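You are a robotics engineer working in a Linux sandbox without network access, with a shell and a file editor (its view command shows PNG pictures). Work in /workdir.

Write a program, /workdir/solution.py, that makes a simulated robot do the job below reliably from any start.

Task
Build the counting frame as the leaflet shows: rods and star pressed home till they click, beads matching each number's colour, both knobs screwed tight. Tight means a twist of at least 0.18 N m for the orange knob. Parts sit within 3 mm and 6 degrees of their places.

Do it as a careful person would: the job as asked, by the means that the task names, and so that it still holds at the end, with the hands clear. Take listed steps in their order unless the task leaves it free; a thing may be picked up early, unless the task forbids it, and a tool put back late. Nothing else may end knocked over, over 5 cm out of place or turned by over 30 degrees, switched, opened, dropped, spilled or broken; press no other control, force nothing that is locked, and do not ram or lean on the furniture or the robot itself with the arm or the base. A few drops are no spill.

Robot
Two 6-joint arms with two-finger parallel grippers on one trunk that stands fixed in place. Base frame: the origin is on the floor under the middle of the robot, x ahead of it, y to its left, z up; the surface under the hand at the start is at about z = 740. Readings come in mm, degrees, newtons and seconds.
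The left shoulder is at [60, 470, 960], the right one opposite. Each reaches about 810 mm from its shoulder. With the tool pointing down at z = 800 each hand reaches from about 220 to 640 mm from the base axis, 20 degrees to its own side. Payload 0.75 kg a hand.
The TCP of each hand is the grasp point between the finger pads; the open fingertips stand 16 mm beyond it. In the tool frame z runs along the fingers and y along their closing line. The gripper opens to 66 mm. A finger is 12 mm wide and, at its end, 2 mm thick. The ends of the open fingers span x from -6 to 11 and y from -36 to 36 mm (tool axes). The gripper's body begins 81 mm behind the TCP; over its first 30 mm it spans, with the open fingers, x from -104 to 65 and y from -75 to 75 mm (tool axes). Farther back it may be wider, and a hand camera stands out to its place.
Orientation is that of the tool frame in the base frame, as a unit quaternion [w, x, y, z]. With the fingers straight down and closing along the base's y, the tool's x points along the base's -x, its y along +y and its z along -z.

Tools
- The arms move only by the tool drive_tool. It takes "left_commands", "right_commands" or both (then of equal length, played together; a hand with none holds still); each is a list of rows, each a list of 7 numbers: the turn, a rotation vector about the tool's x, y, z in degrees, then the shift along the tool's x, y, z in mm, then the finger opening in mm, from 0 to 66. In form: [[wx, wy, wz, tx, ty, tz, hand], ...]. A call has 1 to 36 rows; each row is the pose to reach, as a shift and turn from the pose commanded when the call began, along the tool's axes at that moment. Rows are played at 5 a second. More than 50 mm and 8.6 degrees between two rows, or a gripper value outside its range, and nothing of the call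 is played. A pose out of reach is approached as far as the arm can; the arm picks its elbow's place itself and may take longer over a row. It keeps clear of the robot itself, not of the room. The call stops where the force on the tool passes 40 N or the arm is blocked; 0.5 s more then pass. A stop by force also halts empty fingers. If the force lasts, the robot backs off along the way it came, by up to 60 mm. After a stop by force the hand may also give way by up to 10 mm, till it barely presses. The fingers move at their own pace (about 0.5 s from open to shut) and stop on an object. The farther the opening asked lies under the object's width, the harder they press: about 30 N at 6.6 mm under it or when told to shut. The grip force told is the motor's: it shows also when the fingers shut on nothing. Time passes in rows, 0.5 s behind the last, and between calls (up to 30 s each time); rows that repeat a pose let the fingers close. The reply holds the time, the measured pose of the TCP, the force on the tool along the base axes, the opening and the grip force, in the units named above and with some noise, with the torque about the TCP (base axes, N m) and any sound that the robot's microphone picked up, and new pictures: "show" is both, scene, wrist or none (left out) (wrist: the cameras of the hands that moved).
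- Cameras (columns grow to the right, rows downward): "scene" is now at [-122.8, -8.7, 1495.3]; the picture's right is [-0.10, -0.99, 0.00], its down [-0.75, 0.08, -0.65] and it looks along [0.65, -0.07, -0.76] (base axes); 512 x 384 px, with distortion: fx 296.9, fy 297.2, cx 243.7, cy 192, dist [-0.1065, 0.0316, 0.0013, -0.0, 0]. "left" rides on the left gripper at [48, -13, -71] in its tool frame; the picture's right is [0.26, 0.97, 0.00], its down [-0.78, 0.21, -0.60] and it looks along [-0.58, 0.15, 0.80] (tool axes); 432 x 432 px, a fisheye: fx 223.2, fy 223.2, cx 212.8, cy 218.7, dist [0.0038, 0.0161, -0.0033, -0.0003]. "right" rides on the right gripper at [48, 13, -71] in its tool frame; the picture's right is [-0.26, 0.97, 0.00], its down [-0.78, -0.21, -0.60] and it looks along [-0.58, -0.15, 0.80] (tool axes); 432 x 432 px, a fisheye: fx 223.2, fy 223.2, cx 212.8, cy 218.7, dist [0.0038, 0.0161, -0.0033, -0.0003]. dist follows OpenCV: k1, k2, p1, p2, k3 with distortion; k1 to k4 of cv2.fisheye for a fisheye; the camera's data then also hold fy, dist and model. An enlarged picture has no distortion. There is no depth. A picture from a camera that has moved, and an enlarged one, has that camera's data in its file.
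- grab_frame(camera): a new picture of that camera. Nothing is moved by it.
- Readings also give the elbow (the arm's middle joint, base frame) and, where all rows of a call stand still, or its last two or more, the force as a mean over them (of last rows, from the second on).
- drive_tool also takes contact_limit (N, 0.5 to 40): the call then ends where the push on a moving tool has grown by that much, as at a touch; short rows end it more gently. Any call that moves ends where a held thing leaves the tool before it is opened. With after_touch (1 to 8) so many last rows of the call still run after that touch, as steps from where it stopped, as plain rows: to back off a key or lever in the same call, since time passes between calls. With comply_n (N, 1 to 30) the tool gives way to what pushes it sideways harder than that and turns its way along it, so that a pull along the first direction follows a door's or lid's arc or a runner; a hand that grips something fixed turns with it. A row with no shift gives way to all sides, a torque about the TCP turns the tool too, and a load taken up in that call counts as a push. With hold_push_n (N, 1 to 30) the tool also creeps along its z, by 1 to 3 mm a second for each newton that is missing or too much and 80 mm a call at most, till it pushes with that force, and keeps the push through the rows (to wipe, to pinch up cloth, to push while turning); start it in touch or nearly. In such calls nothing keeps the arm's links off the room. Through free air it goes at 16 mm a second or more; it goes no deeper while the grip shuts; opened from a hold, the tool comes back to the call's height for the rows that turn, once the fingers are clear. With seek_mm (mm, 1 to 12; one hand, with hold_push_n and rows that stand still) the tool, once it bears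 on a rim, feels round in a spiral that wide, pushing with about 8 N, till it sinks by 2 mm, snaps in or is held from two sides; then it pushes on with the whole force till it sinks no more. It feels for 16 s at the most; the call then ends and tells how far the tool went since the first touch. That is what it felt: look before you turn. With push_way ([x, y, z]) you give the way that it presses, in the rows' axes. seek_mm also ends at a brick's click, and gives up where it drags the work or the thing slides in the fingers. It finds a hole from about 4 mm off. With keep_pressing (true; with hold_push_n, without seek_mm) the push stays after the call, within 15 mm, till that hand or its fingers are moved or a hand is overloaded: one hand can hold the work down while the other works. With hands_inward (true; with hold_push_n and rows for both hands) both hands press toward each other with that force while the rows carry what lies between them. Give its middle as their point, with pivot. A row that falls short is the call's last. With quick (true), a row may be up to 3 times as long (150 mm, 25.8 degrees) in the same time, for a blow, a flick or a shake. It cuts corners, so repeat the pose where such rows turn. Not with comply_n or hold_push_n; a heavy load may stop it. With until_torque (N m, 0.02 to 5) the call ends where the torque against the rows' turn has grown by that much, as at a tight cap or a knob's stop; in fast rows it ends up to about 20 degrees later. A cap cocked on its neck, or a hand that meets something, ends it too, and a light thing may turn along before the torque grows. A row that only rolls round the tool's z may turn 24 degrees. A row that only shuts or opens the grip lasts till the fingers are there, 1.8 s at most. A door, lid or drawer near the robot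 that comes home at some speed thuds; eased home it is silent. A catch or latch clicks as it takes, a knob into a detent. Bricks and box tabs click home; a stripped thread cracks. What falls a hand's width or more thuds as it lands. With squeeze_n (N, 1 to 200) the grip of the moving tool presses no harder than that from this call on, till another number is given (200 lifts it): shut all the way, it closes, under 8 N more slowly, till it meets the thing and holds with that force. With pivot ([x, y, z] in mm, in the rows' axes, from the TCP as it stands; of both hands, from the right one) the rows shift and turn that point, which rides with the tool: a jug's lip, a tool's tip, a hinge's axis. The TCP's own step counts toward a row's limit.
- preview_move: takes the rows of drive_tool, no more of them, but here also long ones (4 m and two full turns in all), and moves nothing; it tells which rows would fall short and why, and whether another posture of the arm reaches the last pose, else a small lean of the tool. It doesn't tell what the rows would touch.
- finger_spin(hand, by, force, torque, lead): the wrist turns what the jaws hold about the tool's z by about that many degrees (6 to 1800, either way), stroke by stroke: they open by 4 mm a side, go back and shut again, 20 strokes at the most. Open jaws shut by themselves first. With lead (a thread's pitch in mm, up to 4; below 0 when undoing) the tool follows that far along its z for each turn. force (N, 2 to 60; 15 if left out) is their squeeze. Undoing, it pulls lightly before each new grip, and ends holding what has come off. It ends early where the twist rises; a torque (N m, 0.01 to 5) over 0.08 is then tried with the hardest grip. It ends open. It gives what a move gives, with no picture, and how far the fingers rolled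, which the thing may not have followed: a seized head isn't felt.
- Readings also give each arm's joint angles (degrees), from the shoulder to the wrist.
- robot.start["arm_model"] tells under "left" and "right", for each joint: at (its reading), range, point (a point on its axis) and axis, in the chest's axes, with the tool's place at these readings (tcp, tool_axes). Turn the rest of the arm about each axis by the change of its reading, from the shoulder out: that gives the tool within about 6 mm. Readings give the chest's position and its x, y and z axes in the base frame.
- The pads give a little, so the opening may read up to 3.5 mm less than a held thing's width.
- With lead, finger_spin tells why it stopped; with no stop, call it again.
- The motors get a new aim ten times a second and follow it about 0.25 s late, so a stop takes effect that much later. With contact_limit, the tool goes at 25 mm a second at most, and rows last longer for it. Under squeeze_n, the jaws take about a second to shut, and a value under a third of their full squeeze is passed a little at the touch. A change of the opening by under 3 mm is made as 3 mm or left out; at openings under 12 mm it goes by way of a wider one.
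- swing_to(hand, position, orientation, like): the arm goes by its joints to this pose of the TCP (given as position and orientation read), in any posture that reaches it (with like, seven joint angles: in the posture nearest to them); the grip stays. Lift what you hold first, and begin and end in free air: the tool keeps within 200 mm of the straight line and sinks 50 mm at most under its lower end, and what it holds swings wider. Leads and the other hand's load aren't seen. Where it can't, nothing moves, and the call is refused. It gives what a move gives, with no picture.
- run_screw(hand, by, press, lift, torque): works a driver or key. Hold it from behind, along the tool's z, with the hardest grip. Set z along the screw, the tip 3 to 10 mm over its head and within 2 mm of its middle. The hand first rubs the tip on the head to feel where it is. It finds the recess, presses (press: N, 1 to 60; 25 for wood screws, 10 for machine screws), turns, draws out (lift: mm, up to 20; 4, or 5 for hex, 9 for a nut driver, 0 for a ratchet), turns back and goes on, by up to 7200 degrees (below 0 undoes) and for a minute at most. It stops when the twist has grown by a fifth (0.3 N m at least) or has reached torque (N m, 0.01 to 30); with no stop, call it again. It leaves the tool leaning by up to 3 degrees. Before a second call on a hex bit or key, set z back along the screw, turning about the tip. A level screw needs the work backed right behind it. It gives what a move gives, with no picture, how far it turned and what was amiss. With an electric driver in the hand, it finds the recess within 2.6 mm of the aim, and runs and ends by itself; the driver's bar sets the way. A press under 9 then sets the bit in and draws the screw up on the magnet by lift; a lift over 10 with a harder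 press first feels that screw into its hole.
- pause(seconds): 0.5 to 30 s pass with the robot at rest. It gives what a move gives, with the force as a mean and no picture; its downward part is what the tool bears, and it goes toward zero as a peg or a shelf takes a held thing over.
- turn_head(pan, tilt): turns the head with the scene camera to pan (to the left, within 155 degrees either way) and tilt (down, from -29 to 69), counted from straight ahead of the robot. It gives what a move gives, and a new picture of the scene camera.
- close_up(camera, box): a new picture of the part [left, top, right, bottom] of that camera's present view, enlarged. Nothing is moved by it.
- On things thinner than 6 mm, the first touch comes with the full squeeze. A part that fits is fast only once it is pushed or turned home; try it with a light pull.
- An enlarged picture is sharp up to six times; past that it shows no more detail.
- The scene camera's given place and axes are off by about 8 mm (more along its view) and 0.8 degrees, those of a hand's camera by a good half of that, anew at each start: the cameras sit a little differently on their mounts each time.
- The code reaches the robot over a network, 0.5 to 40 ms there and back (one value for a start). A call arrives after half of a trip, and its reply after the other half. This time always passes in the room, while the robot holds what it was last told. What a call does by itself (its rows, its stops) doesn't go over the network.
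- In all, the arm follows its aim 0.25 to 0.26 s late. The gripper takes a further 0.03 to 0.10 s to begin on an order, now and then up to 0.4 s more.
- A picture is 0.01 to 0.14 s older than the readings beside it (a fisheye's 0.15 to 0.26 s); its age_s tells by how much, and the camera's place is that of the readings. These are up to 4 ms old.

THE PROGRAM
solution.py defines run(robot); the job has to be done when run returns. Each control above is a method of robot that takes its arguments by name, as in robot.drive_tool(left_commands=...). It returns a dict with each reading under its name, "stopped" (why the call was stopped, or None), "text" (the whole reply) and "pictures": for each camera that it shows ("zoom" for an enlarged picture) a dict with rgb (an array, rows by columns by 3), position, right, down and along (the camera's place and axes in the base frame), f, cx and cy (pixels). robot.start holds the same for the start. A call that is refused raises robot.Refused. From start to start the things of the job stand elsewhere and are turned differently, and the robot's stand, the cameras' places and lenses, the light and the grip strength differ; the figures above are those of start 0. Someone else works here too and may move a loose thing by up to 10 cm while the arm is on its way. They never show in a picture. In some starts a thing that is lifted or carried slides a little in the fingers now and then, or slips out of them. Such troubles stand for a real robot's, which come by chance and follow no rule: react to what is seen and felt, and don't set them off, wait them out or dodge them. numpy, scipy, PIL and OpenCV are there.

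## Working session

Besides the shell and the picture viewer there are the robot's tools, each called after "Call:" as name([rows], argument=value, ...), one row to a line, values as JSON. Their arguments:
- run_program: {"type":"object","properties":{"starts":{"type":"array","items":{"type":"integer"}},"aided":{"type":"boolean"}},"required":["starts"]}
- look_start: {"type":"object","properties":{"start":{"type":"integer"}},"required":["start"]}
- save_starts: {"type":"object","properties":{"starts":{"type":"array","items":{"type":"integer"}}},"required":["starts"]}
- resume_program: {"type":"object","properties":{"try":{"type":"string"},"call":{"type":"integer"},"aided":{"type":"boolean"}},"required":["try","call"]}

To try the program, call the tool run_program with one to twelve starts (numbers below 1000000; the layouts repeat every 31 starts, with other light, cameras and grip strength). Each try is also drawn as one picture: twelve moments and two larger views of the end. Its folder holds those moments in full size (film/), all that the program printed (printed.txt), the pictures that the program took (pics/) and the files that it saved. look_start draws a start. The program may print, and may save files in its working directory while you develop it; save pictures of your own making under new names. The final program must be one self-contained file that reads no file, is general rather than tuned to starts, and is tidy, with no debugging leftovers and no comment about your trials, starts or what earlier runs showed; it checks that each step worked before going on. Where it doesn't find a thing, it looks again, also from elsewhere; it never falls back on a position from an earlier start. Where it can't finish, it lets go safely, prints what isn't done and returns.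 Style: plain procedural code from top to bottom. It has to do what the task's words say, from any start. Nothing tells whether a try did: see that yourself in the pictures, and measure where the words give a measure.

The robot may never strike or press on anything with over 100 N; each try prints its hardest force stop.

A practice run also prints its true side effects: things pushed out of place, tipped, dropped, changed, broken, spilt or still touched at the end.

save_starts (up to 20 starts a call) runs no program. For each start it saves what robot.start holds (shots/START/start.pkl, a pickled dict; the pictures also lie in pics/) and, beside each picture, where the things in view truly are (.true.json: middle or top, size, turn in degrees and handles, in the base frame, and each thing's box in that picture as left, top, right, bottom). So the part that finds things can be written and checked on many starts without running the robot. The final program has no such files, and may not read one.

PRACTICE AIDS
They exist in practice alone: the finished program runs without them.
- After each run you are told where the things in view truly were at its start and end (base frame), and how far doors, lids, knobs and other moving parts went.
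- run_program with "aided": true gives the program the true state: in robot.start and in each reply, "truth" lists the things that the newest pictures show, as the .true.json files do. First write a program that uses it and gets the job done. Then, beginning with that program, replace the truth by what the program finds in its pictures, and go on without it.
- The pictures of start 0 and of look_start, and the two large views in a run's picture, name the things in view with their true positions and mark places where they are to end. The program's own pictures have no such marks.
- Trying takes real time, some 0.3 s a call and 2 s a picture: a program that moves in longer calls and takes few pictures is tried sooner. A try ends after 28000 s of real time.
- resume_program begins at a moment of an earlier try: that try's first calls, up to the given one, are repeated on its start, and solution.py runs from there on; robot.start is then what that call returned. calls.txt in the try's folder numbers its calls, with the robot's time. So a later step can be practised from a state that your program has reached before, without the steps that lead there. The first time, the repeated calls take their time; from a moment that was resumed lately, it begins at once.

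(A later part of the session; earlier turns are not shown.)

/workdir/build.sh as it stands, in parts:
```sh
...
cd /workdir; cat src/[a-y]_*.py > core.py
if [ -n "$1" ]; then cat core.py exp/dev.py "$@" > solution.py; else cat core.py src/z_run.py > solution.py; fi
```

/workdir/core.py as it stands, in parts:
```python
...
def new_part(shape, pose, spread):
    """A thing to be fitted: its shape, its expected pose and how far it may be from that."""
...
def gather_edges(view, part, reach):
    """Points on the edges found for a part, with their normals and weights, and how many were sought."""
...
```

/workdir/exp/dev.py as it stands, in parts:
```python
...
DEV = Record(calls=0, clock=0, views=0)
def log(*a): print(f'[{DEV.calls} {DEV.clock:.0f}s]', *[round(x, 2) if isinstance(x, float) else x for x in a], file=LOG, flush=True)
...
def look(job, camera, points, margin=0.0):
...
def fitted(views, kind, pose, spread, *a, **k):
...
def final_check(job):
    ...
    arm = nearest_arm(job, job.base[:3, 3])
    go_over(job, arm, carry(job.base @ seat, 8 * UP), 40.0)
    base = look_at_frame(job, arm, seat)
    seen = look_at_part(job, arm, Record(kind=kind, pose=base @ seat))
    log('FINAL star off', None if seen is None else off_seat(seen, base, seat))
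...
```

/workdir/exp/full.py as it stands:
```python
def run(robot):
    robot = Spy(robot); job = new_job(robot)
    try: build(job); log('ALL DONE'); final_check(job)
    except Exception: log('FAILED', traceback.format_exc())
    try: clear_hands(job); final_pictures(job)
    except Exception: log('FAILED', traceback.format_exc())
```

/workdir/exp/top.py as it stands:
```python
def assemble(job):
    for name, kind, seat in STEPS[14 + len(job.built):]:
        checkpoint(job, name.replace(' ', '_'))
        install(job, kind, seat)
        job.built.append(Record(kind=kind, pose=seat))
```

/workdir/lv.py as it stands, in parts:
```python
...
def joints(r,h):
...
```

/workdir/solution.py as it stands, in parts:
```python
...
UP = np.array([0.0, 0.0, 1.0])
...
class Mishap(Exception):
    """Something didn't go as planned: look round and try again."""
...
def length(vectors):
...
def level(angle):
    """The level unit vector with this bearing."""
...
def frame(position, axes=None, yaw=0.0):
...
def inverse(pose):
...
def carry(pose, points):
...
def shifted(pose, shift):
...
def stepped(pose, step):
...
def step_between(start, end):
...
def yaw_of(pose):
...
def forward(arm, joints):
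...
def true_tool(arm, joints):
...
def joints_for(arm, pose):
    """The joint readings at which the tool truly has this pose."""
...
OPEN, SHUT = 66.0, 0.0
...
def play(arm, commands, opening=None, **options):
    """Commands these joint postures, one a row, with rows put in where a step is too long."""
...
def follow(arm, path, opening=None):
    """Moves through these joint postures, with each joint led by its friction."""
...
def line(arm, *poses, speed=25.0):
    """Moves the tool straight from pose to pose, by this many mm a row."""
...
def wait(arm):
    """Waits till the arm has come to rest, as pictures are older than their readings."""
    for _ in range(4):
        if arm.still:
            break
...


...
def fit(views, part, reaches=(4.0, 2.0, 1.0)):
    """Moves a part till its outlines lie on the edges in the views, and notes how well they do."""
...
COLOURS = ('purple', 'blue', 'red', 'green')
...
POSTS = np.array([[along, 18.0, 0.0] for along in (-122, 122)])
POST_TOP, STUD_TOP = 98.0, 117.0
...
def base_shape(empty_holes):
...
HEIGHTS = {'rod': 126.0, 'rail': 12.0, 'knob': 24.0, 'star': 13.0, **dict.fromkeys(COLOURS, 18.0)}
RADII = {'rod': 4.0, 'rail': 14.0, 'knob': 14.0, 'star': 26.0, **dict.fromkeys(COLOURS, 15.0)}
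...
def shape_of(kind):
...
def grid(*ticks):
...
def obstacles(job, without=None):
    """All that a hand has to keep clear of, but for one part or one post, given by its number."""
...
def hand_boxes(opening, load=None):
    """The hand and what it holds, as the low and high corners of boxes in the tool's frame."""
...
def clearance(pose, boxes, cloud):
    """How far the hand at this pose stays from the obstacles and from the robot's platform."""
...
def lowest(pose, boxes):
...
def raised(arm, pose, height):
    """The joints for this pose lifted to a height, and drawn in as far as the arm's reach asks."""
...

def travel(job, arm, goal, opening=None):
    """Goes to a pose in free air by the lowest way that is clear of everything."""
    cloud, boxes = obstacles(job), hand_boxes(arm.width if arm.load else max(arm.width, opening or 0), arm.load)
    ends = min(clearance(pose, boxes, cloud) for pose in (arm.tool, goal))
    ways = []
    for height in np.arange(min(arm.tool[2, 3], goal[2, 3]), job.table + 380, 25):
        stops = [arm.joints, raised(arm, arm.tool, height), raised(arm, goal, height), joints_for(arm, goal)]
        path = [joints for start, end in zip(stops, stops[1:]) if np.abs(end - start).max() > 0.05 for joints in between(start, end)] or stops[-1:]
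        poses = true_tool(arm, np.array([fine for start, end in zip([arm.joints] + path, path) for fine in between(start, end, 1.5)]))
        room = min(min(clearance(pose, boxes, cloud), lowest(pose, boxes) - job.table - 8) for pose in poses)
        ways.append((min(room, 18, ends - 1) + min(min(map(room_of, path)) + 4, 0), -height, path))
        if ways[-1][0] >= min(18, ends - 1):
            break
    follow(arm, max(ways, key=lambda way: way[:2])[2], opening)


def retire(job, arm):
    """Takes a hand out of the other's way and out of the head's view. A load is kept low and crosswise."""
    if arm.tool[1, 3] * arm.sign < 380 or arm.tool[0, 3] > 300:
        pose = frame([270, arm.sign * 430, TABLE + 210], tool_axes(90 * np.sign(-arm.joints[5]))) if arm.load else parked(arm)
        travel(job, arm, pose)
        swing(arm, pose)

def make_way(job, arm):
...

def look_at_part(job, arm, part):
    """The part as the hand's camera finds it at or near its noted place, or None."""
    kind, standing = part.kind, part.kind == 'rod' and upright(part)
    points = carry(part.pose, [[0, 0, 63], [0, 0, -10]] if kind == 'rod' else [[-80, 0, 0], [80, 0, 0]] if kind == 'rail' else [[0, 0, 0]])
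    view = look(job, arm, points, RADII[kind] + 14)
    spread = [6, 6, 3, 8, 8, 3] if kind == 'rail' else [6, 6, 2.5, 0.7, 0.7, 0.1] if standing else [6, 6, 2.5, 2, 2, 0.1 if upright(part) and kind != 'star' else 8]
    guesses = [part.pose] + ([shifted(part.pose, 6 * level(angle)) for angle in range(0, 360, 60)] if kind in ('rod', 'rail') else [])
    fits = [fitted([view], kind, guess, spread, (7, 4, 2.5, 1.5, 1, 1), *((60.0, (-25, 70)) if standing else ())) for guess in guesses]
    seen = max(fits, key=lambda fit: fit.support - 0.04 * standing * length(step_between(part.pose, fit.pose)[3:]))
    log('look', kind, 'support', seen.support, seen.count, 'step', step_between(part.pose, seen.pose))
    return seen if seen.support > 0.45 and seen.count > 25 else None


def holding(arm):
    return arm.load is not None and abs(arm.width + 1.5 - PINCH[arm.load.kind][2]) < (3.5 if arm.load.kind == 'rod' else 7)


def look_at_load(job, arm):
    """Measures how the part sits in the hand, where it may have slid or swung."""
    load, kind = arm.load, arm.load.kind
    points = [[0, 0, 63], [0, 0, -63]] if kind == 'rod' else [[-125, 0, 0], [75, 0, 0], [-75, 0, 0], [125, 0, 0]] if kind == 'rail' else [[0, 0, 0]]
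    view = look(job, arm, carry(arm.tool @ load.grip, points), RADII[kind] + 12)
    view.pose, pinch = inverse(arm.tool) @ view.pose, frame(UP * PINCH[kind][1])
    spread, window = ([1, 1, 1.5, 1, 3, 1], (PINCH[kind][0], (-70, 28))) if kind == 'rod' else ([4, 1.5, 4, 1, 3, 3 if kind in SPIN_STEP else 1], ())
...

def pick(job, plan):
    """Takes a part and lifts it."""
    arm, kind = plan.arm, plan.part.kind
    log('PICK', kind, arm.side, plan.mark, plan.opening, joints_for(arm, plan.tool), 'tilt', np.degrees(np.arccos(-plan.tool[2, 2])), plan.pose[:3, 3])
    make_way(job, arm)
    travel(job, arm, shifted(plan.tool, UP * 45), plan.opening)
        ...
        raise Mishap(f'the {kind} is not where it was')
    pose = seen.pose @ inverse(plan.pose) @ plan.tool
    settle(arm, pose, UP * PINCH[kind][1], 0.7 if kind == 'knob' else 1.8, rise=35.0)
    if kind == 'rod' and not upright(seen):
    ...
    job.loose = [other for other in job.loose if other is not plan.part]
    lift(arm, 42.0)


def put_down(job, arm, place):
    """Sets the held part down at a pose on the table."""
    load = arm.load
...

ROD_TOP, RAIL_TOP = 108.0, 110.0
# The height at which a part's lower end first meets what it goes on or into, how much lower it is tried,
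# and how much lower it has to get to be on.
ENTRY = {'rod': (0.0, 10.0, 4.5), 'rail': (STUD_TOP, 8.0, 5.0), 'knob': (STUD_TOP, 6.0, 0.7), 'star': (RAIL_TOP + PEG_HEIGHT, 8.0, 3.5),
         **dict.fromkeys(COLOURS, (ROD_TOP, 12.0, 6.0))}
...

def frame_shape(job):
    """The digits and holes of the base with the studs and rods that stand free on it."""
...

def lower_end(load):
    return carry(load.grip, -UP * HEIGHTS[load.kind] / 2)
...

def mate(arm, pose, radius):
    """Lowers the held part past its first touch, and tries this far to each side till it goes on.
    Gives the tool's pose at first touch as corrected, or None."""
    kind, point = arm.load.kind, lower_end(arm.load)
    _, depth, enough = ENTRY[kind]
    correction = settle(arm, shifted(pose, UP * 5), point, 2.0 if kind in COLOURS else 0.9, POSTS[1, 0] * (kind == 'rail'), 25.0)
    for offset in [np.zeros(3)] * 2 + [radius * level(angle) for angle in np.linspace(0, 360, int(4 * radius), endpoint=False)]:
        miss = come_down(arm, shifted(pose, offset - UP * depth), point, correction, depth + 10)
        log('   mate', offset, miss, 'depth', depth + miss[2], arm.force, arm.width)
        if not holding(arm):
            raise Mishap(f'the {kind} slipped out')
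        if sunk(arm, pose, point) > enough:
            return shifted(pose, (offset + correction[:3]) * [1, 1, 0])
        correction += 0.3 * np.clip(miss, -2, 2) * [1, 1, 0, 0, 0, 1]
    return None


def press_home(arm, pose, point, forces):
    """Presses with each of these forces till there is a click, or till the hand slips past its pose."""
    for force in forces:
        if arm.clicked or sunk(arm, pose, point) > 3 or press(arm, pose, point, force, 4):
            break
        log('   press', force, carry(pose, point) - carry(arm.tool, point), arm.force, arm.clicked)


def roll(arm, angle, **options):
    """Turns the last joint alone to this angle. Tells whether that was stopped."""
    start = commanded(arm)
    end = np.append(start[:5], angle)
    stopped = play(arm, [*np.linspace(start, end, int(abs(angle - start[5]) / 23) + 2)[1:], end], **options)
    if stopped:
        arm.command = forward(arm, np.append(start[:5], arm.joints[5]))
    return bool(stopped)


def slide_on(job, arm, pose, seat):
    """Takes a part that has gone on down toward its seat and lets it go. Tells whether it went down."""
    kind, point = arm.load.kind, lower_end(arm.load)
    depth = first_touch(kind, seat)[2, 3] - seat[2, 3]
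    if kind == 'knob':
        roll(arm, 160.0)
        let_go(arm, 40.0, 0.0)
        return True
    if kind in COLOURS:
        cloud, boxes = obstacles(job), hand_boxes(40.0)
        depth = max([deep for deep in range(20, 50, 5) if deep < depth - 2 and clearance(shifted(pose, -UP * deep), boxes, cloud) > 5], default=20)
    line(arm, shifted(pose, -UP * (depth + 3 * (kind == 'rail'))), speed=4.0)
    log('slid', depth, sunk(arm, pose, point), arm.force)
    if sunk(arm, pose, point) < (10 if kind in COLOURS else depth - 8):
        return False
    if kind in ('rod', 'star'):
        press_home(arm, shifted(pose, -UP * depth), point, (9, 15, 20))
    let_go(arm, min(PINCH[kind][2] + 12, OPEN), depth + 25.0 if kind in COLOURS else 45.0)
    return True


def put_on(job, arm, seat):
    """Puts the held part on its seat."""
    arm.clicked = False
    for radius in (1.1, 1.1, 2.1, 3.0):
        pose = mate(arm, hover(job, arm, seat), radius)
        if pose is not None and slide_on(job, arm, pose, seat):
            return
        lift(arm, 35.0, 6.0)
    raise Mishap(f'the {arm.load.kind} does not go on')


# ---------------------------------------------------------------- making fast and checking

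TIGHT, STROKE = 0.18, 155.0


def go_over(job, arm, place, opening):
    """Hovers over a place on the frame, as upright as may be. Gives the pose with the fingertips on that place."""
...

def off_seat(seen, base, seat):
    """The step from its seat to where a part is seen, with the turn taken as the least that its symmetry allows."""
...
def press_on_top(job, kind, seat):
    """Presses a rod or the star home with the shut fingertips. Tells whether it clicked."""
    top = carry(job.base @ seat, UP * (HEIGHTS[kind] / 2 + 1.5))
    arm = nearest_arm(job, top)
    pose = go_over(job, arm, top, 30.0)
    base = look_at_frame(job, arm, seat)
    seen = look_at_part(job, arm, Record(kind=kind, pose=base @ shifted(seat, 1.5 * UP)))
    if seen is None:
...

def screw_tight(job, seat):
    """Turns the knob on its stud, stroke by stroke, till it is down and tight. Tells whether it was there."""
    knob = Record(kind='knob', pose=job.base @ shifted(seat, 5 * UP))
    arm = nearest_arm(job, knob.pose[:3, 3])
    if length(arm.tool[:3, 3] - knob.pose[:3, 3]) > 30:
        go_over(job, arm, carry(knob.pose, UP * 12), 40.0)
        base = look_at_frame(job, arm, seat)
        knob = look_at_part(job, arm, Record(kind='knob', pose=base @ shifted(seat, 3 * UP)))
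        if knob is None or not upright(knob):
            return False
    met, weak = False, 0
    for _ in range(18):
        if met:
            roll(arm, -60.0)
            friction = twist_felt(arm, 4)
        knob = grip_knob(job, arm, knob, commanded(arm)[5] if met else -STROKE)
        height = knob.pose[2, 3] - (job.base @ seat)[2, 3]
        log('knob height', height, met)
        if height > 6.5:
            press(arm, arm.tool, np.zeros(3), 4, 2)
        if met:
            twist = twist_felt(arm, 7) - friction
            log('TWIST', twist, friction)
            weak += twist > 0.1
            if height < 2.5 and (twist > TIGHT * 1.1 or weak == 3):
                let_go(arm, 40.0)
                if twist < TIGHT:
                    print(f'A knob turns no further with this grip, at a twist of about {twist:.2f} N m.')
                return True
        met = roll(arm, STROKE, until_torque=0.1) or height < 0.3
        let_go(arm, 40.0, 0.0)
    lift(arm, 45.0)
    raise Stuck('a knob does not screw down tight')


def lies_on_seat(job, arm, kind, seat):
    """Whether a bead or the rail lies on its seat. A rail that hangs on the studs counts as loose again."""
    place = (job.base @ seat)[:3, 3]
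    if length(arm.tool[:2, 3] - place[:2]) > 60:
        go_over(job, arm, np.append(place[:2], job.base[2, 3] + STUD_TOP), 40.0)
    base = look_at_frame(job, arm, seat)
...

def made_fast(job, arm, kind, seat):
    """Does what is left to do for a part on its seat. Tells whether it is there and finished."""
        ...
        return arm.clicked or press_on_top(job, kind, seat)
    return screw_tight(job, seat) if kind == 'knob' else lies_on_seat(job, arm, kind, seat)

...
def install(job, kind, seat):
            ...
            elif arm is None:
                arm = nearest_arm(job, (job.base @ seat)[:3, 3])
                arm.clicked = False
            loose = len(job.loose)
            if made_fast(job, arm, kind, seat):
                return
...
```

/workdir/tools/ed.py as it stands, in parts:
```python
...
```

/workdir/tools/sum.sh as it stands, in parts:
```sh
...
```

```bash
cd /workdir && awk '/calibration/{f=1} f' runs/034_start16/log.txt | grep -v survey | cut -c1-200 | head -32;  awk '/CHECKPOINT knob_1/{f=1} f' runs/034_start14/log.txt | grep -v survey | cut -c1-200 | head -48; python3 tools/dv.py 034_start16 164 186 ; cp view/a.png view/b.png
```

```text
[124 171s] calibration 0.65 [279.33 -13.35  82.86] 740.3
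[129 171s] CHECKPOINT the_top_rail
[129 171s] plans rail -2.09 -2.46 [ 430.  -150.   746.3]
[129 171s] PICK rail right -2.09 37.0 [ 43.78  57.22  62.76 -42.99  73.48  51.34] tilt 39.61 [ 532.65 -212.31  754.74]
[132 181s] look rail support 0.7 94 step [ 0.69 -0.01 -1.16  1.75  0.1   0.  ]
[133 184s]    settle [ 0.22 -2.31  0.72 -0.   -0.   -0.04]
[134 186s]    settle [-0.28 -0.14 -0.58 -0.    0.    0.34]
[135 187s] grip 27.0 [-0.22 -0.16  0.2   0.16 -0.28 -0.09] 33.1
[136 189s] hover 2.69 [ 64.06  19.52  95.29   7.12  46.71 -25.86]
[139 195s] load rail support 0.77 119 1 step [ 0.66 -0.05  0.12  0.49 -0.24  0.16] grip [ 1.04 -0.05 16.17]
[140 195s] frame 0.46 130 1 [ 1.02 -0.3  -0.02  0.01  0.03  0.02]
[141 200s]    settle [ 0.29 -1.77  1.1  -0.    0.   -0.03]
[142 202s]    settle [ 0.13  0.48 -0.29  0.    0.    0.05]
[143 204s]    mate [0. 0. 0.] [-0.26 -0.72 -7.01 -0.    0.    0.18] depth 0.99 [-1.5 -6.5  7.9] 27.0
[144 207s]    mate [0. 0. 0.] [ 0.59 -0.17  0.03  0.   -0.   -0.23] depth 8.03 [1.9 3.5 0.6] 27.0
[145 209s] slid 19.0 18.2 [-0.5 -0.4  2.8]
[150 214s] frame 0.44 111 1 [ 0.71 -0.3   0.15 -0.01 -0.    0.  ]
[151 214s] look rail support 0.74 109 step [ 0.08  0.01  0.5  -0.11  0.41  0.09]
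[151 214s] rail off [ 0.08  0.01  0.5  -0.11  0.41  0.09]
[151 214s] CHECKPOINT knob_1
[151 214s] plans knob 4.63 4.63 None
[151 214s] PICK knob right 4.63 46.0 [ 16.47  32.87 101.49  -1.93  46.22 -90.77] tilt 0.33 [ 471.64 -353.01  755.3 ]
[154 219s] look knob support 0.84 52 step [ 0.05  0.96  1.9   0.58 -0.25 -0.  ]
[155 221s]    settle [-0.55 -0.48  0.33  0.   -0.    0.03]
[156 224s]    settle [-1.64  0.03 -1.38  0.    0.    0.19]
[157 225s]    settle [-0.74 -0.05  0.02  0.    0.   -0.21]
[158 228s]    settle [-0.64 -0.16 -0.48  0.    0.   -0.12]
[159 229s] grip 26.4 [ 0.4   0.36  0.49  0.14 -0.37  0.05] 32.3
[160 231s] hover 2.9 [ 61.95  10.59 105.11  -2.49  64.56   7.15]
[163 236s] load knob support 0.71 45 1 step [-0.3  -0.15 -0.02 -0.05  1.11 -0.03] grip [-0.04 -0.15 13.97]
[164 236s] frame 0.17 39 17 [ 0.28  0.19  0.62  0.07 -0.02  0.01]
[164 236s] MISHAP the base is not where it was
[143 190s] CHECKPOINT knob_1
[143 190s] plans knob -51.2 2.15 [400.    60.   752.63]
[143 190s] PICK knob right 2.15 46.0 [ 35.14  52.56  68.04 -15.37  83.19 146.92] tilt 29.57 [ 466.08 -257.86  755.79]
[146 200s] look knob support 1.0 55 step [-0.95  0.09  1.21  0.52 -0.37 -0.  ]
[147 202s]    settle [-3.39 -3.63 -0.7  -0.    0.   -0.17]
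[148 204s]    settle [ 0.79  0.2   2.13 -0.    0.   -0.05]
[149 206s]    settle [-0.9  -0.79 -1.51 -0.    0.    0.09]
[150 209s]    settle [ 0.6   0.44  1.07 -0.   -0.   -0.09]
[151 210s] grip 26.2 [-0.81 -0.36 -1.17  0.14 -0.03 -0.06] 33.5
[154 213s] load knob support 0.77 46 1 step [ 0.11  0.02 -0.46 -0.11  0.48  0.14] grip [ 1.76  0.02 11.28]
[159 228s] plans knob 5.64 5.64 None
[159 228s] PICK knob left 5.64 46.0 [-50.28  49.76  68.55   0.83  61.59 -42.53] tilt 0.0 [401.42  60.78 753.05]
[164 241s] look knob support 0.94 58 step [-0.76  0.12 -1.51  0.19 -0.76  0.  ]
[165 243s]    settle [-1.05  1.38  0.65  0.   -0.   -0.  ]
[166 246s]    settle [-0.97  0.98 -1.35  0.    0.    0.11]
[167 248s]    settle [-1.2   0.72 -1.85  0.    0.   -0.  ]
[168 250s]    settle [ 0.86 -1.83 -0.14 -0.   -0.    0.11]
[169 251s] grip 26.2 [ 0.18  1.63  0.24 -0.08  0.09 -0.11] 33.0
[170 253s] hover 2.94 [-55.65  17.    95.95   0.74  67.     6.89]
[173 257s] load knob support 0.7 44 1 step [-0.89 -0.85 -0.45 -0.06  1.52  0.01] grip [-0.88 -0.85 13.29]
[174 257s] frame 0.74 195 1 [-0.16 -0.05 -0.45 -0.36 -0.19 -0.  ]
[175 260s]    settle [-1.59  1.43 -0.03 -0.    0.    0.1 ]
[176 262s]    settle [-0.39  0.43  0.68 -0.    0.    0.09]
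[177 264s]    mate [0. 0. 0.] [-1.04  0.4  -5.72  0.    0.    0.08] depth 0.28 [-1.6  2.7 10.1] 26.2
[178 267s]    mate [0. 0. 0.] [-1.13  0.74 -5.61  0.    0.    0.08] depth 0.39 [-0.9  1.1 11.6] 26.2
[179 269s]    mate [1.1 0.  0. ] [-0.13  0.04 -6.01  0.    0.    0.08] depth -0.01 [-2.4  3.6 10.3] 26.2
[180 272s]    mate [0.  1.1 0. ] [-0.84 -0.2  -6.32  0.    0.   -0.17] depth -0.32 [-3.8  5.2  7.9] 26.2
[181 274s]    mate [-1.1  0.   0. ] [-1.37 -2.66 -6.39 -0.    0.   -0.18] depth -0.39 [-2.9  6.5 11.4] 26.2
[182 277s]    mate [-0.  -1.1  0. ] [-0.79 -2.49 -6.3  -0.    0.   -0.28] depth -0.3 [-3.1  6.6  9.8] 26.2
[183 279s] hover 2.94 [-55.43  15.92  97.69   0.54  64.82   7.18]
[186 281s] load knob support 0.71 44 1 step [ 3.89  0.15  1.11 -0.06  4.14  0.01] grip [ 3.  -0.7 14.4]
[187 281s] frame 0.35 94 17 [-4.98 11.92  2.11 -0.14  0.07  2.28]
[188 285s]    settle [-2.33 -1.24  2.06 -0.    0.    0.04]
[189 287s]    settle [ 0.06  2.07 -1.46 -0.   -0.    0.01]
[190 289s]    settle [ 0.98  0.73 -0.46  0.   -0.   -0.09]
[191 292s]    settle [ 0.23  0.65 -1.16  0.    0.   -0.09]
[192 294s]    mate [0. 0. 0.] [-0.95  0.84 -2.61  0.    0.   -0.13] depth 3.39 [-0.5  0.5  5.3] 26.2
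[198 302s] look knob support 0.89 55 step [ 9.   -5.61 -5.26  0.49  0.29  0.  ]
[199 305s]    settle [-1.66  1.65  0.06  0.    0.    0.09]
[200 307s]    settle [ 0.15 -0.28  0.07 -0.    0.    0.09]
[201 308s] knob grip 26.2 [ 7.14 -1.27 -8.81] [-0.17  0.13  0.07]
[201 308s] knob height -0.26 False
[209 320s] twists [ 0.03  0.01  0.06 -0.  ]
[212 322s] look knob support 0.9 57 step [ 0.15 -0.92 -0.06 -0.31  0.19  0.  ]
[213 323s] knob grip 26.5 [-0.53 -0.69 -0.4 ] [-0.84 -1.1  -0.69]
[213 323s] knob height -0.32 True
[220 330s] twists [ 0.   -0.    0.    0.01  0.06  0.01  0.07]
[220 330s] TWIST 0.0 0.02
[164, 186]
```

View /workdir/view/b.png

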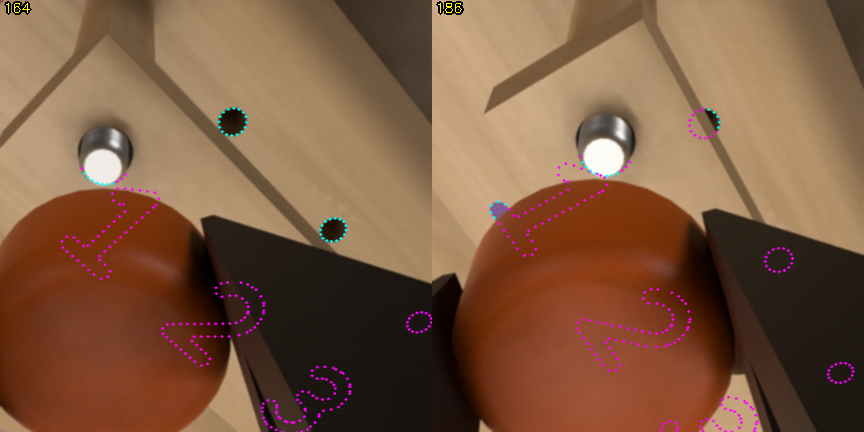

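```bash
cd /workdir && grep -hE "mate.* 26\.[0-9]$" runs/03[24]_start{0,7,8}/log.txt | cut -c1-150; awk '/CHECKPOINT knob_2/{f=1} f' runs/034_start8/log.txt | cut -c1-200 | head -12;  python3 tools/dv.py 034_start14 174 186 187 198; cp view/a.png view/b.png; python3 - <<'EOF'
import sys; sys.path.insert(0,'tools')
from dv import *
ns=[n for n in lvs('034_start8') if 300<n<334]; print(ns)
show('034_start8',ns[-8:],4,.6)
EOF
```

```text
[517 828s]    mate [0. 0. 0.] [-0.14  0.53 -5.2   0.    0.    0.02] depth 0.8 [-4.   4.6  9.1] 26.5
[458 716s]    mate [0. 0. 0.] [-0.47 -0.87 -7.45 -0.    0.   -0.1 ] depth 0.55 [-1.9 -3.6  7.8] 26.9
[459 718s]    mate [0. 0. 0.] [-0.27 -0.48 -6.94 -0.    0.   -0.02] depth 1.06 [-0.5 -0.2  9.3] 26.9
[460 721s]    mate [1.1 0.  0. ] [ 0.3  -1.19 -7.94 -0.    0.   -0.1 ] depth 0.06 [-3.  -5.8 -0.8] 26.9
[461 723s]    mate [0.  1.1 0. ] [-0.4   0.11 -7.35 -0.    0.   -0.1 ] depth 0.65 [-1.4 -0.8  7.3] 26.9
[462 726s]    mate [-1.1  0.   0. ] [-0.88 -0.47 -0.83  0.    0.    0.07] depth 7.17 [0.9 0.2 1.2] 26.9
[531 851s]    mate [0. 0. 0.] [-1.79  0.94 -6.47  0.    0.   -0.14] depth -0.47 [-0.9  1.3 12.1] 26.2
[532 853s]    mate [0. 0. 0.] [-1.63  0.87 -6.39  0.    0.   -0.24] depth -0.39 [-0.3  2.3 12.1] 26.2
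[533 856s]    mate [1.1 0.  0. ] [-0.43  0.87 -6.29  0.    0.   -0.14] depth -0.29 [-0.6  1.7 13.3] 26.2
[534 858s]    mate [0.  1.1 0. ] [ 0.07  0.67 -5.18  0.    0.   -0.13] depth 0.82 [ 0.2 -1.4  9.9] 26.2
[207 298s]    mate [0. 0. 0.] [-0.15  0.62 -5.02  0.    0.    0.13] depth 0.98 [-1.9  2.3  9.4] 26.3
[289 426s] CHECKPOINT knob_2
[294 435s] frame 0.76 195 1 [ 1.17  0.92  0.23  0.09 -0.09 -0.88]
[295 435s] look knob support 0.0 0 step [0. 0. 0. 0. 0. 0.]
[295 435s] NOT THERE knob
[307 444s] survey [('rod', 580, 22, 812, 1.0, 0.84), ('rod', 426, 24, 812, 1.0, 0.43), ('star', 571, 100, 749, 1.0, 1.0), ('purple', 596, 411, 752, 1.0, 1.0), ('blue', 658, 452, 752, 1.0, 1.0), ('blue
[313 456s] plans knob -50.53 -16.97 [400.  -90.  752.2]
[313 456s] PICK knob left -16.97 46.0 [-36.23  52.86  66.79 -30.54  71.49 125.09] tilt 28.67 [405.98  99.35 755.72]
[316 464s] look knob support 1.0 56 step [-5.41 -1.51  0.34  0.75 -0.14 -0.  ]
[317 466s]    settle [-2.02  0.45  1.86 -0.    0.   -0.06]
[318 469s]    settle [-0.31 -0.3  -0.26 -0.   -0.    0.19]
[319 470s] grip 26.3 [ 0.4   0.15  0.35  0.03  0.01 -0.16] 32.7
[322 473s] load knob support 0.74 46 1 step [-0.06 -0.29 -0.44  0.21 -0.33 -0.21] grip [ 1.48 -0.29 13.1 ]
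[174, 186, 187, 198]
[301, 302, 303, 304, 305, 306, 307, 310, 313, 316, 322, 332]
```

View /workdir/view/b.png

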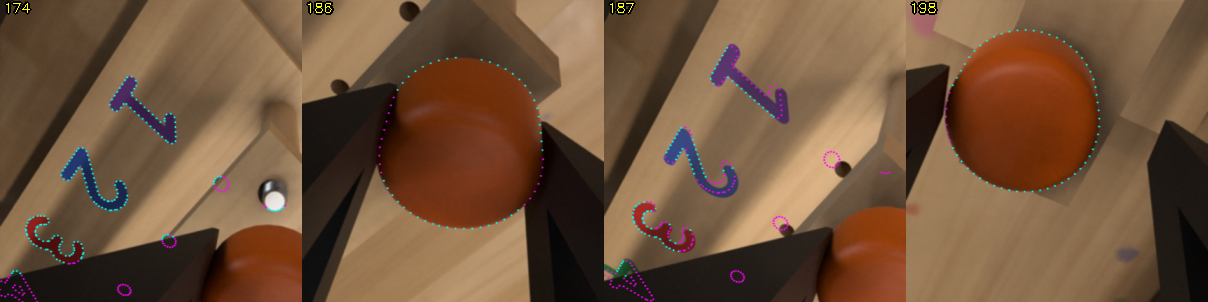

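View /workdir/view/a.png

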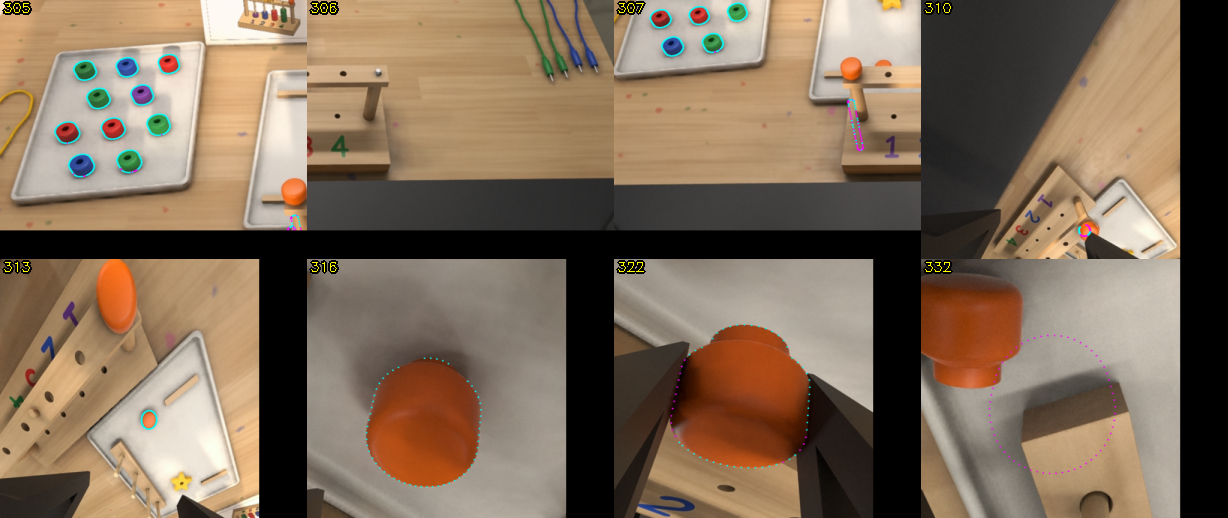

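```bash
cd /workdir && awk '/^\[332/{f=1} f' runs/034_start8/log.txt | sed -E "s/\('(rod|purple|blue|red|green)'[^)]*\),? ?//g" | cut -c1-200 | head -14; python3 - <<'EOF'
import sys; sys.path.insert(0,'tools')
from dv import *
for run in ('032_start0','032_start3','032_start7','032_start16','034_start14','034_start16','034_start3','034_start8'):
    out=[]
    for n,P,S in fits(run,'frames')[:40]:
        v=lv(run,n); part=new_part(lambda e:S,P,[1]*6)
        e,s=gather_edges(v,part,3.0); e1,_=gather_edges(v,part,1.0)
        good=np.sum(np.abs(e1[:,6])<2.5*e1[:,7])
        out.append(f'{good}/{len(e)}/{s}')
    print(run,' '.join(out[:3]+out[8::3]))
ns=[n for n in lvs('034_start8') if 335<n<368]; print(ns)
show('034_start8',ns[-6:],6,.5)
EOF
```

```text
[332 495s] look knob support 0.0 0 step [0. 0. 0. 0. 0. 0.]
[332 495s] MISHAP the knob is not where it was
[344 505s] survey [('star', 581, -4, 750, 1.0, 1.0), ]
[364 542s] plans knob -9.7 1.85 [ 430.  -180.   752.2]
[364 542s] PICK knob right 1.85 46.0 [ 30.29  39.3  101.59  59.9   46.81  52.57] tilt 40.27 [ 392.29 -121.49  756.41]
[367 552s] look knob support 0.32 19 step [-1.77  2.86 -0.13 -0.22  1.11  0.  ]
[367 552s] MISHAP the knob is not where it was
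[379 561s] survey [('star', 581, -4, 750, 1.0, 1.0), ]
[399 598s] plans knob -9.58 -0.44 [ 490.  -270.   752.2]
[399 598s] PICK knob right -0.44 46.0 [  32.3    35.69  109.81   74.13   35.73 -128.12] tilt 40.31 [ 392.38 -121.33  756.53]
[402 606s] look knob support 0.32 19 step [-1.2   6.63 -2.85  0.15  0.05  0.  ]
[402 606s] MISHAP the knob is not where it was
[414 615s] survey [('star', 581, -4, 750, 1.0, 1.0), ]
[434 652s] plans knob -12.32 1.85 [ 460.  -240.   752.2]
032_start0 153/153/153 213/213/213 247/251/251 228/227/228 239/254/254 203/203/203 198/211/213 169/169/169 191/206/206 92/120/269 184/193/222
032_start3 107/109/227 185/194/227 178/180/249 202/221/262 235/241/241 167/176/253 206/216/239 74/81/201 209/211/211 20/37/220 16/26/206 13/32/259 17/34/242
032_start7 182/182/182 217/217/217 229/231/245 266/290/291 197/197/197 244/256/256 165/165/165 189/189/189 151/151/151 177/189/220
032_start16 108/110/220 185/189/250 239/239/250 258/261/261 171/194/252 248/252/252 90/97/260 221/230/234 136/145/238
034_start14 179/179/235 176/176/220 195/205/265
034_start16 130/135/284 112/117/253 39/43/226 27/36/207 22/29/206
034_start3 185/185/233 146/155/206 27/30/228 40/43/228 38/41/227
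034_start8 156/160/213 139/139/183 191/199/264
[338, 339, 340, 341, 342, 343, 344, 347, 350, 353, 356, 359, 364, 367]
```

View /workdir/view/a.png

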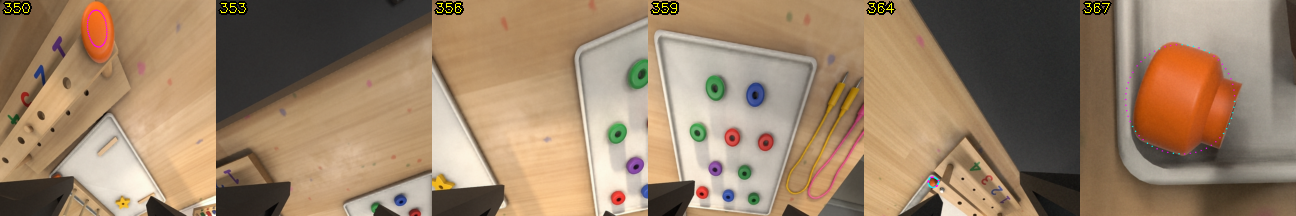

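```bash
cd /workdir
python3 - <<'EOF'
import sys; sys.path.insert(0,'tools')
from ed import *
between('h_hand','def travel','def retire','''def travel(job, arm, goal, opening=None):
    """Goes to a pose in free air by the lowest way that is clear of everything."""
    cloud, boxes = obstacles(job), hand_boxes(arm.width if arm.load else max(arm.width, opening or 0), arm.load)

    def tightness(start, end):
        postures = between(start, end, 1.5)
        rooms = [min(clearance(pose, boxes, cloud), lowest(pose, boxes) - job.table - 8) for pose in true_tool(arm, np.array(postures))]
        return np.sum(np.maximum(18 - np.array(rooms), 0) ** 2) + 100 * max(-4 - min(map(room_of, postures)), 0)

    ways = []
    for height in np.arange(min(arm.tool[2, 3], goal[2, 3]), job.table + 380, 25):
        stops = [arm.joints, raised(arm, arm.tool, height), raised(arm, goal, height), joints_for(arm, goal)]
        costs = [tightness(start, end) for start, end in zip(stops, stops[1:])]
        ways.append((sum(costs), height, stops))
        if costs[1] < 10:
            break
    stops = min(ways, key=lambda way: way[:2])[2]
    log('   way', [(int(c), int(h)) for c, h, _ in ways])
    follow(arm, [joints for start, end in zip(stops, stops[1:]) if np.abs(end - start).max() > 0.05 for joints in between(start, end)] or stops[-1:], opening)


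''')
between('k_place','def frame_shape','def lower_end','''def railed(job):
    return any(part.kind == 'rail' for part in job.built)


def frame_shape(job):
    """The digits and holes of the base with the studs and rods that stand free on it."""
    columns = [('post', post + UP * STUD_TOP, -7 if railed(job) else -50) for post in POSTS]
    columns += [('rod', part.pose[:3, 3], 30) for part in job.built if part.kind == 'rod' and not railed(job)]

    def shape(eye):
        return base_shape(job.empty_holes)(eye) + [(points[points[:, 2] > least] + place, tangents[points[:, 2] > least], edge)
                                                    for kind, place, least in columns for points, tangents, edge in shape_of(kind)(eye - place)]
    return shape


def look_at_frame(job, arm, seat):
    """The base's pose as the hand's camera finds it round a seat."""
    along = np.clip(seat[0, 3], -45, 45)
    view = look(job, arm, carry(job.base, np.vstack([grid([along - 50, along + 50], [-50, 22], [0]), seat[:3, 3]])), 8)
    for shift in [np.zeros(3)] + [distance * level(angle) for distance in (7, 14) for angle in range(0, 360, 45)]:
        base = fit([view], new_part(frame_shape(job), shifted(job.base, shift), [8, 8, 1, 0.2, 0.2, 4]), (5, 4, 3, 2, 1, 1))
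        if base.count > max(60, 0.72 * len(gather_edges(view, base, 3.0)[0])):
            log('frame', base.support, base.count, len(gather_edges(view, base, 3.0)[0]), shift, step_between(job.base, base.pose))
            DEV.frame(view, base)
            if length(carry(base.pose, POSTS) - carry(job.base, POSTS)).max() > 3:
                job.base = frame([*base.pose[:2, 3], job.base[2, 3]], yaw=yaw_of(base.pose))
            return base.pose
    raise Mishap('the base is not where it was')


def approach(job, arm, pose, seat, opening=None):
    """Goes to 35 mm over a pose and gives the base's pose as measured from there. Where the rail
    would hide the digits, that is done from the side first."""
    behind = carry(inverse(job.base) @ pose, arm.mount[:3, 3])[1] - POSTS[0, 1]
    if arm.load and arm.load.kind == 'rail':
        aside = 50.0 * (behind > 0)
    else:
        aside = -max(behind + 15, 0) * (seat[2, 3] > POST_TOP)
    travel(job, arm, shifted(pose, UP * 35 + aside * job.base[:3, 1]), opening)
    base = look_at_frame(job, arm, seat)
    if abs(aside) > 15:
        line(arm, shifted(pose, UP * 35))
    return base


def hover(job, arm, seat):
    """Brings the held part over its seat and measures both. Gives the tool's pose at first touch."""
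    load = arm.load
    for _ in range(3):
        touches = spun(job.base @ first_touch(load.kind, seat), load.kind)
        mark, pose = best_pose(job, arm, [touch @ inverse(load.grip) for touch in touches], arm.width + 8, obstacles(job), 35)
        log('hover', mark, None if pose is None else joints_for(arm, pose))
        if mark < -30:
            break
        touch = inverse(job.base) @ pose @ load.grip
        base = approach(job, arm, pose, touch)
        look_at_load(job, arm)
        exact = base @ touch @ inverse(load.grip)
        step = step_between(pose, exact)
        if length(step[:3]) < 15 and length(step[3:]) < 7:
            return exact
    raise Mishap(f'the {load.kind} sits askew in the hand')


''')
between('k_place','def mate','def put_on','''def roll(arm, angle, **options):
    """Turns the last joint alone to this angle. Tells whether that was stopped."""
    start = commanded(arm)
    end = np.append(start[:5], angle)
    stopped = play(arm, [*np.linspace(start, end, int(abs(angle - start[5]) / 23) + 2)[1:], end], **options)
    if stopped:
        arm.command = forward(arm, np.append(start[:5], arm.joints[5]))
    return bool(stopped)


def mate(arm, pose, radius):
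    """Lowers the held part past its first touch, and tries this far to each side till it goes on. A knob is turned
    back and then forward, so that its thread draws it down. Gives the tool's pose at first touch as corrected, or None."""
    kind, point = arm.load.kind, lower_end(arm.load)
    _, depth, enough = ENTRY[kind]
    correction = settle(arm, shifted(pose, UP * 5), point, 2.0 if kind in COLOURS else 0.9, POSTS[1, 0] * (kind == 'rail'), 25.0)
    for offset in [np.zeros(3)] * 2 + [radius * level(angle) for angle in np.linspace(0, 360, int(4 * radius), endpoint=False)]:
        miss = come_down(arm, shifted(pose, offset - UP * depth), point, correction, depth + 10)
        log('   mate', offset, miss, 'depth', depth + miss[2], arm.force, arm.width)
        if kind == 'knob':
            press(arm, shifted(pose, offset - UP), point, 6, 2)
            for angle in (-STROKE, STROKE):
                log('   thread', carry(arm.tool, point) - carry(pose, point), arm.force)
                roll(arm, angle)
            log('   thread', carry(arm.tool, point) - carry(pose, point), arm.force)
        if not holding(arm):
            raise Mishap(f'the {kind} slipped out')
        if sunk(arm, pose, point) > enough:
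            return shifted(pose, (offset + correction[:3]) * [1, 1, 0])
        if kind == 'knob':
            roll(arm, -STROKE)
            roll(arm, joints_for(arm, pose)[5]) if False else None
            return None
        correction += 0.3 * np.clip(miss, -2, 2) * [1, 1, 0, 0, 0, 1]
    return None


def press_home(arm, pose, point, forces):
    """Presses with each of these forces till there is a click, or till the hand slips past its pose."""
    for force in forces:
        if arm.clicked or sunk(arm, pose, point) > 3 or press(arm, pose, point, force, 4):
            break
        log('   press', force, carry(pose, point) - carry(arm.tool, point), arm.force, arm.clicked)


def slide_on(job, arm, pose, seat):
    """Takes a part that has gone on down toward its seat and lets it go. Tells whether it went down."""
    kind, point = arm.load.kind, lower_end(arm.load)
    depth = first_touch(kind, seat)[2, 3] - seat[2, 3]
    if kind in COLOURS:
        cloud, boxes = obstacles(job), hand_boxes(40.0)
        depth = max([deep for deep in range(20, 50, 5) if deep < depth - 2 and clearance(shifted(pose, -UP * deep), boxes, cloud) > 5], default=20)
    line(arm, shifted(pose, -UP * (depth + 3 * (kind == 'rail'))), speed=4.0)
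    log('slid', depth, sunk(arm, pose, point), arm.force)
    if sunk(arm, pose, point) < (10 if kind in COLOURS else depth - 8):
        return False
    if kind in ('rod', 'star'):
        press_home(arm, shifted(pose, -UP * depth), point, (9, 15, 20))
    let_go(arm, min(PINCH[kind][2] + 12, OPEN), depth + 25.0 if kind in COLOURS else 45.0)
    return True


''')
# knob gets its own routine
between('k_place','def mate','def press_home','''def mate(arm, pose, radius):
    """Lowers the held part past its first touch, and tries this far to each side till it goes on.
    Gives the tool's pose at first touch as corrected, or None."""
    kind, point = arm.load.kind, lower_end(arm.load)
    _, depth, enough = ENTRY[kind]
    correction = settle(arm, shifted(pose, UP * 5), point, 2.0 if kind in COLOURS else 0.9, POSTS[1, 0] * (kind == 'rail'), 25.0)
    for offset in [np.zeros(3)] * 2 + [radius * level(angle) for angle in np.linspace(0, 360, int(4 * radius), endpoint=False)]:
        miss = come_down(arm, shifted(pose, offset - UP * depth), point, correction, depth + 10)
        log('   mate', offset, miss, 'depth', depth + miss[2], arm.force, arm.width)
        if not holding(arm):
            raise Mishap(f'the {kind} slipped out')
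        if sunk(arm, pose, point) > enough:
            return shifted(pose, (offset + correction[:3]) * [1, 1, 0])
        correction += 0.3 * np.clip(miss, -2, 2) * [1, 1, 0, 0, 0, 1]
    return None


def start_thread(arm, pose):
    """Sets the held knob on its stud and turns it back, then forward, with a light push. Tells whether the thread drew it down."""
    point = lower_end(arm.load)
    _, depth, enough = ENTRY['knob']
    correction = settle(arm, shifted(pose, UP * 4), point, 0.8, rise=25.0)
    miss = come_down(arm, shifted(pose, -UP * depth), point, correction, depth + 10)
    log('   mate knob', miss, 'depth', depth + miss[2], arm.force, arm.width)
    press(arm, shifted(pose, -UP), point, 6, 2)
    for angle in (-STROKE, STROKE):
        log('   thread', carry(arm.tool, point) - carry(pose, point), arm.force)
        roll(arm, angle)
    log('   thread', carry(arm.tool, point) - carry(pose, point), arm.force)
    if holding(arm) and sunk(arm, pose, point) > enough:
        let_go(arm, 40.0, 0.0)
        return True
    roll(arm, -STROKE)
    return False


''')
between('k_place','def put_on',None,'''def put_on(job, arm, seat):
    """Puts the held part on its seat."""
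    arm.clicked, kind = False, arm.load.kind
    if kind == 'knob':
        for offset in [np.zeros(3)] * 2 + [1.2 * level(angle) for angle in range(0, 360, 90)]:
            if start_thread(arm, shifted(hover(job, arm, seat), offset)):
                return
            lift(arm, 35.0, 6.0)
    else:
        for radius in (1.1, 1.1, 2.1, 3.0):
            pose = mate(arm, hover(job, arm, seat), radius)
            if pose is not None and slide_on(job, arm, pose, seat):
                return
            lift(arm, 35.0, 6.0)
    raise Mishap(f'the {kind} does not go on')
''')
edit('k_place',("'knob': (STUD_TOP, 6.0, 0.7)","'knob': (STUD_TOP, 2.0, 0.9)"),("ROD_TOP, RAIL_TOP = 108.0, 110.0","ROD_TOP, RAIL_TOP, STROKE = 108.0, 110.0, 155.0"))
edit('l_fasten',("TIGHT, STROKE = 0.18, 155.0","TIGHT = 0.18"))
between('l_fasten','def go_over','def off_seat','''def go_over(job, arm, seat, height, opening):
    """Hovers over the place at this height on a seat, as upright as may be. Gives the pose with
    the fingertips on that place, and the base's pose as measured."""
    make_way(job, arm)
    place, cloud, plans = carry(job.base @ seat, UP * height), obstacles(job), []
    for tilt in (0, 10, 20, 30, 40):
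        mark, pose = best_pose(job, arm, [frame(place - axes @ FINGERTIP, axes) for axes in pinches(arm, place, tilt)], 4.0, cloud, 35)
        plans.append((mark - tilt / 10, pose))
    pose = max(plans, key=lambda plan: plan[0])[1]
    return pose, approach(job, arm, pose, seat, opening)


''')
edit('l_fasten',("""    top = carry(job.base @ seat, UP * (HEIGHTS[kind] / 2 + 1.5))
    arm = nearest_arm(job, top)
    pose = go_over(job, arm, top, 30.0)
    base = look_at_frame(job, arm, seat)
""","""    arm = nearest_arm(job, (job.base @ seat)[:3, 3])
    pose, base = go_over(job, arm, seat, HEIGHTS[kind] / 2 + 1.5, 30.0)
    top = carry(pose, FINGERTIP)
"""))
between('l_fasten','def screw_tight','def made_fast','''def screw_tight(job, seat):
    """Turns the knob on its stud, stroke by stroke, till it is down and tight. Tells whether it was on its thread."""
    knob = Record(kind='knob', pose=job.base @ shifted(seat, 5 * UP))
    arm = nearest_arm(job, knob.pose[:3, 3])
    if length(arm.tool[:3, 3] - knob.pose[:3, 3]) > 30:
        base = go_over(job, arm, seat, 17.0, 40.0)[1]
        knob = look_at_part(job, arm, Record(kind='knob', pose=base @ shifted(seat, 3 * UP)))
        if knob is None:
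            return False
        step = off_seat(knob, base, seat)
        log('knob off', step)
        if length(step[:2]) > 3.5 or step[2] > 7.2:
            job.loose.append(knob)
            return False
    met, twists = False, []
    for _ in range(12):
        if met:
            roll(arm, -60.0)
            friction = twist_felt(arm, 4)
        knob = grip_knob(job, arm, knob, commanded(arm)[5] if met else -STROKE)
        height = knob.pose[2, 3] - (job.base @ seat)[2, 3]
        log('knob height', height, met)
        if met:
            twists.append(twist_felt(arm, 7) - friction)
            log('TWIST', twists[-1], friction)
            if height < 2.5 and (twists[-1] > TIGHT * 1.1 or np.sum(np.array(twists) > 0.1) == 3):
                let_go(arm, 40.0)
                if max(twists) < TIGHT:
                    print(f'A knob turns no further with this grip, at a twist of about {max(twists):.2f} N m.')
                return True
        if height > 7.2 or len(twists) > 3:
            break
        met = roll(arm, STROKE, until_torque=0.1) or height < 0.3
        let_go(arm, 40.0, 0.0)
    let_go(arm, 40.0)
    raise Mishap('a knob does not screw down')


def bead_seated(job, arm, kind, seat):
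    place = (job.base @ seat)[:3, 3]
    if length(arm.tool[:2, 3] - place[:2]) > 60:
        base = go_over(job, arm, seat, STUD_TOP - seat[2, 3], 40.0)[1]
    else:
        base = look_at_frame(job, arm, seat)
    seen = fitted([look(job, arm, place, 26)], kind, base @ seat, [1, 1, 0.7, 1, 1, 0.1], (2.5, 1.5, 1))
    log('seated', kind, seen.support, seen.count, step_between(base @ seat, seen.pose))
    return seen.support > 0.35


def rail_seated(job, arm, seat):
    """Whether the rail lies on the posts. One that hangs on the studs counts as loose again."""
    base = go_over(job, arm, seat, 15.0, 40.0)[1]
    seen = look_at_part(job, arm, Record(kind='rail', pose=base @ seat)) or look_at_part(job, arm, Record(kind='rail', pose=base @ first_touch('rail', seat)))
    if seen is None:
        return False
    step = off_seat(seen, base, seat)
    log('rail off', step)
    if length(step[:3]) + POSTS[1, 0] * np.radians(length(np.cross(step[3:], base[:3, 0]))) < 3.5:
        return True
    job.loose.append(seen)
    return False


''')
edit('l_fasten',("""    return screw_tight(job, seat) if kind == 'knob' else lies_on_seat(job, arm, kind, seat)""",
"""    if kind == 'knob':
        return screw_tight(job, seat)
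    return rail_seated(job, arm, seat) if kind == 'rail' else bead_seated(job, arm, kind, seat)"""))
between('j_pick','def look_at_part','def holding','''def look_at_part(job, arm, part):
    """The part as the hand's camera finds it at or near its noted place, or None."""
    kind, guesses, window = part.kind, [part.pose], ()
    points = {'rod': [[0, 0, 63], [0, 0, -10 if upright(part) else -63]], 'rail': [[-80, 0, 0], [80, 0, 0]]}.get(kind, [[0, 0, 0]])
    view = look(job, arm, carry(part.pose, points), RADII[kind] + 14)
    if kind in ('rod', 'rail'):
        guesses += [shifted(part.pose, 6 * level(angle)) for angle in range(0, 360, 60)]
    if kind == 'rail':
        spread = [6, 6, 4, 8, 8, 3]
    elif kind == 'rod' and upright(part):
        spread, window = [6, 6, 2.5, 0.7, 0.7, 0.1], (60.0, (-25, 70))
    elif abs(part.pose[2, 2]) > 0.75:
        spread = [6, 6, 2.5, 3, 3, 8 if kind == 'star' else 0.1]
    else:
        spread = [6, 6, 2.5, 6, 6, 12]
        guesses += [stepped(part.pose, np.array([0, 0, 0, 0, 0, angle])) for angle in ((-6, 6) if kind == 'rod' else (-40, -20, 20, 40, 180))]
    fits = [fitted([view], kind, guess, spread, (7, 4, 2.5, 1.5, 1, 1), *window) for guess in guesses]
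    seen = max(fits, key=lambda fit: fit.support - 0.04 * bool(window) * length(step_between(part.pose, fit.pose)[3:]))
    log('look', kind, 'support', seen.support, seen.count, 'step', step_between(part.pose, seen.pose))
    return seen if seen.support > 0.45 and seen.count > 25 else None


''')
edit('j_pick',('''    """Takes a part and lifts it."""''','''    """Takes a part and lifts it. Tells whether it did: a part that lies otherwise than noted needs a new plan."""'''),
("""    pose = seen.pose @ inverse(plan.pose) @ plan.tool
""","""    if length(step_between(plan.pose, seen.pose)[3:]) > 15:
        plan.part.pose = seen.pose
        return False
    pose = seen.pose @ inverse(plan.pose) @ plan.tool
"""),("""    lift(arm, 42.0)


def put_down""","""    lift(arm, 42.0)
    return True


def put_down"""),
("""            pick(job, plan)
            return plan.arm
        pick(job, relay)
        put_down(job, relay.arm, spot)
""","""            if pick(job, plan):
                return plan.arm
        elif pick(job, relay):
            put_down(job, relay.arm, spot)
"""),("""    for _ in range(4):
        parts =""","""    for _ in range(6):
        parts ="""))
s=open('exp/dev.py').read()
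s=s.replace("""    go_over(job, arm, carry(job.base @ seat, 8 * UP), 40.0)
    base = look_at_frame(job, arm, seat)
""","""    base = go_over(job, arm, seat, 8.0, 40.0)[1]
""")
open('exp/dev.py','w').write(s)
EOF
./build.sh exp/top.py exp/full.py; python3 tools/lint.py solution.py | tail -3
```

```text
undefined []
unused ['_', 'balls_of', 'restore', 'star_point', 'stroke_outline', 'time']
dups {'assemble', 'fitted', 'look'}
```

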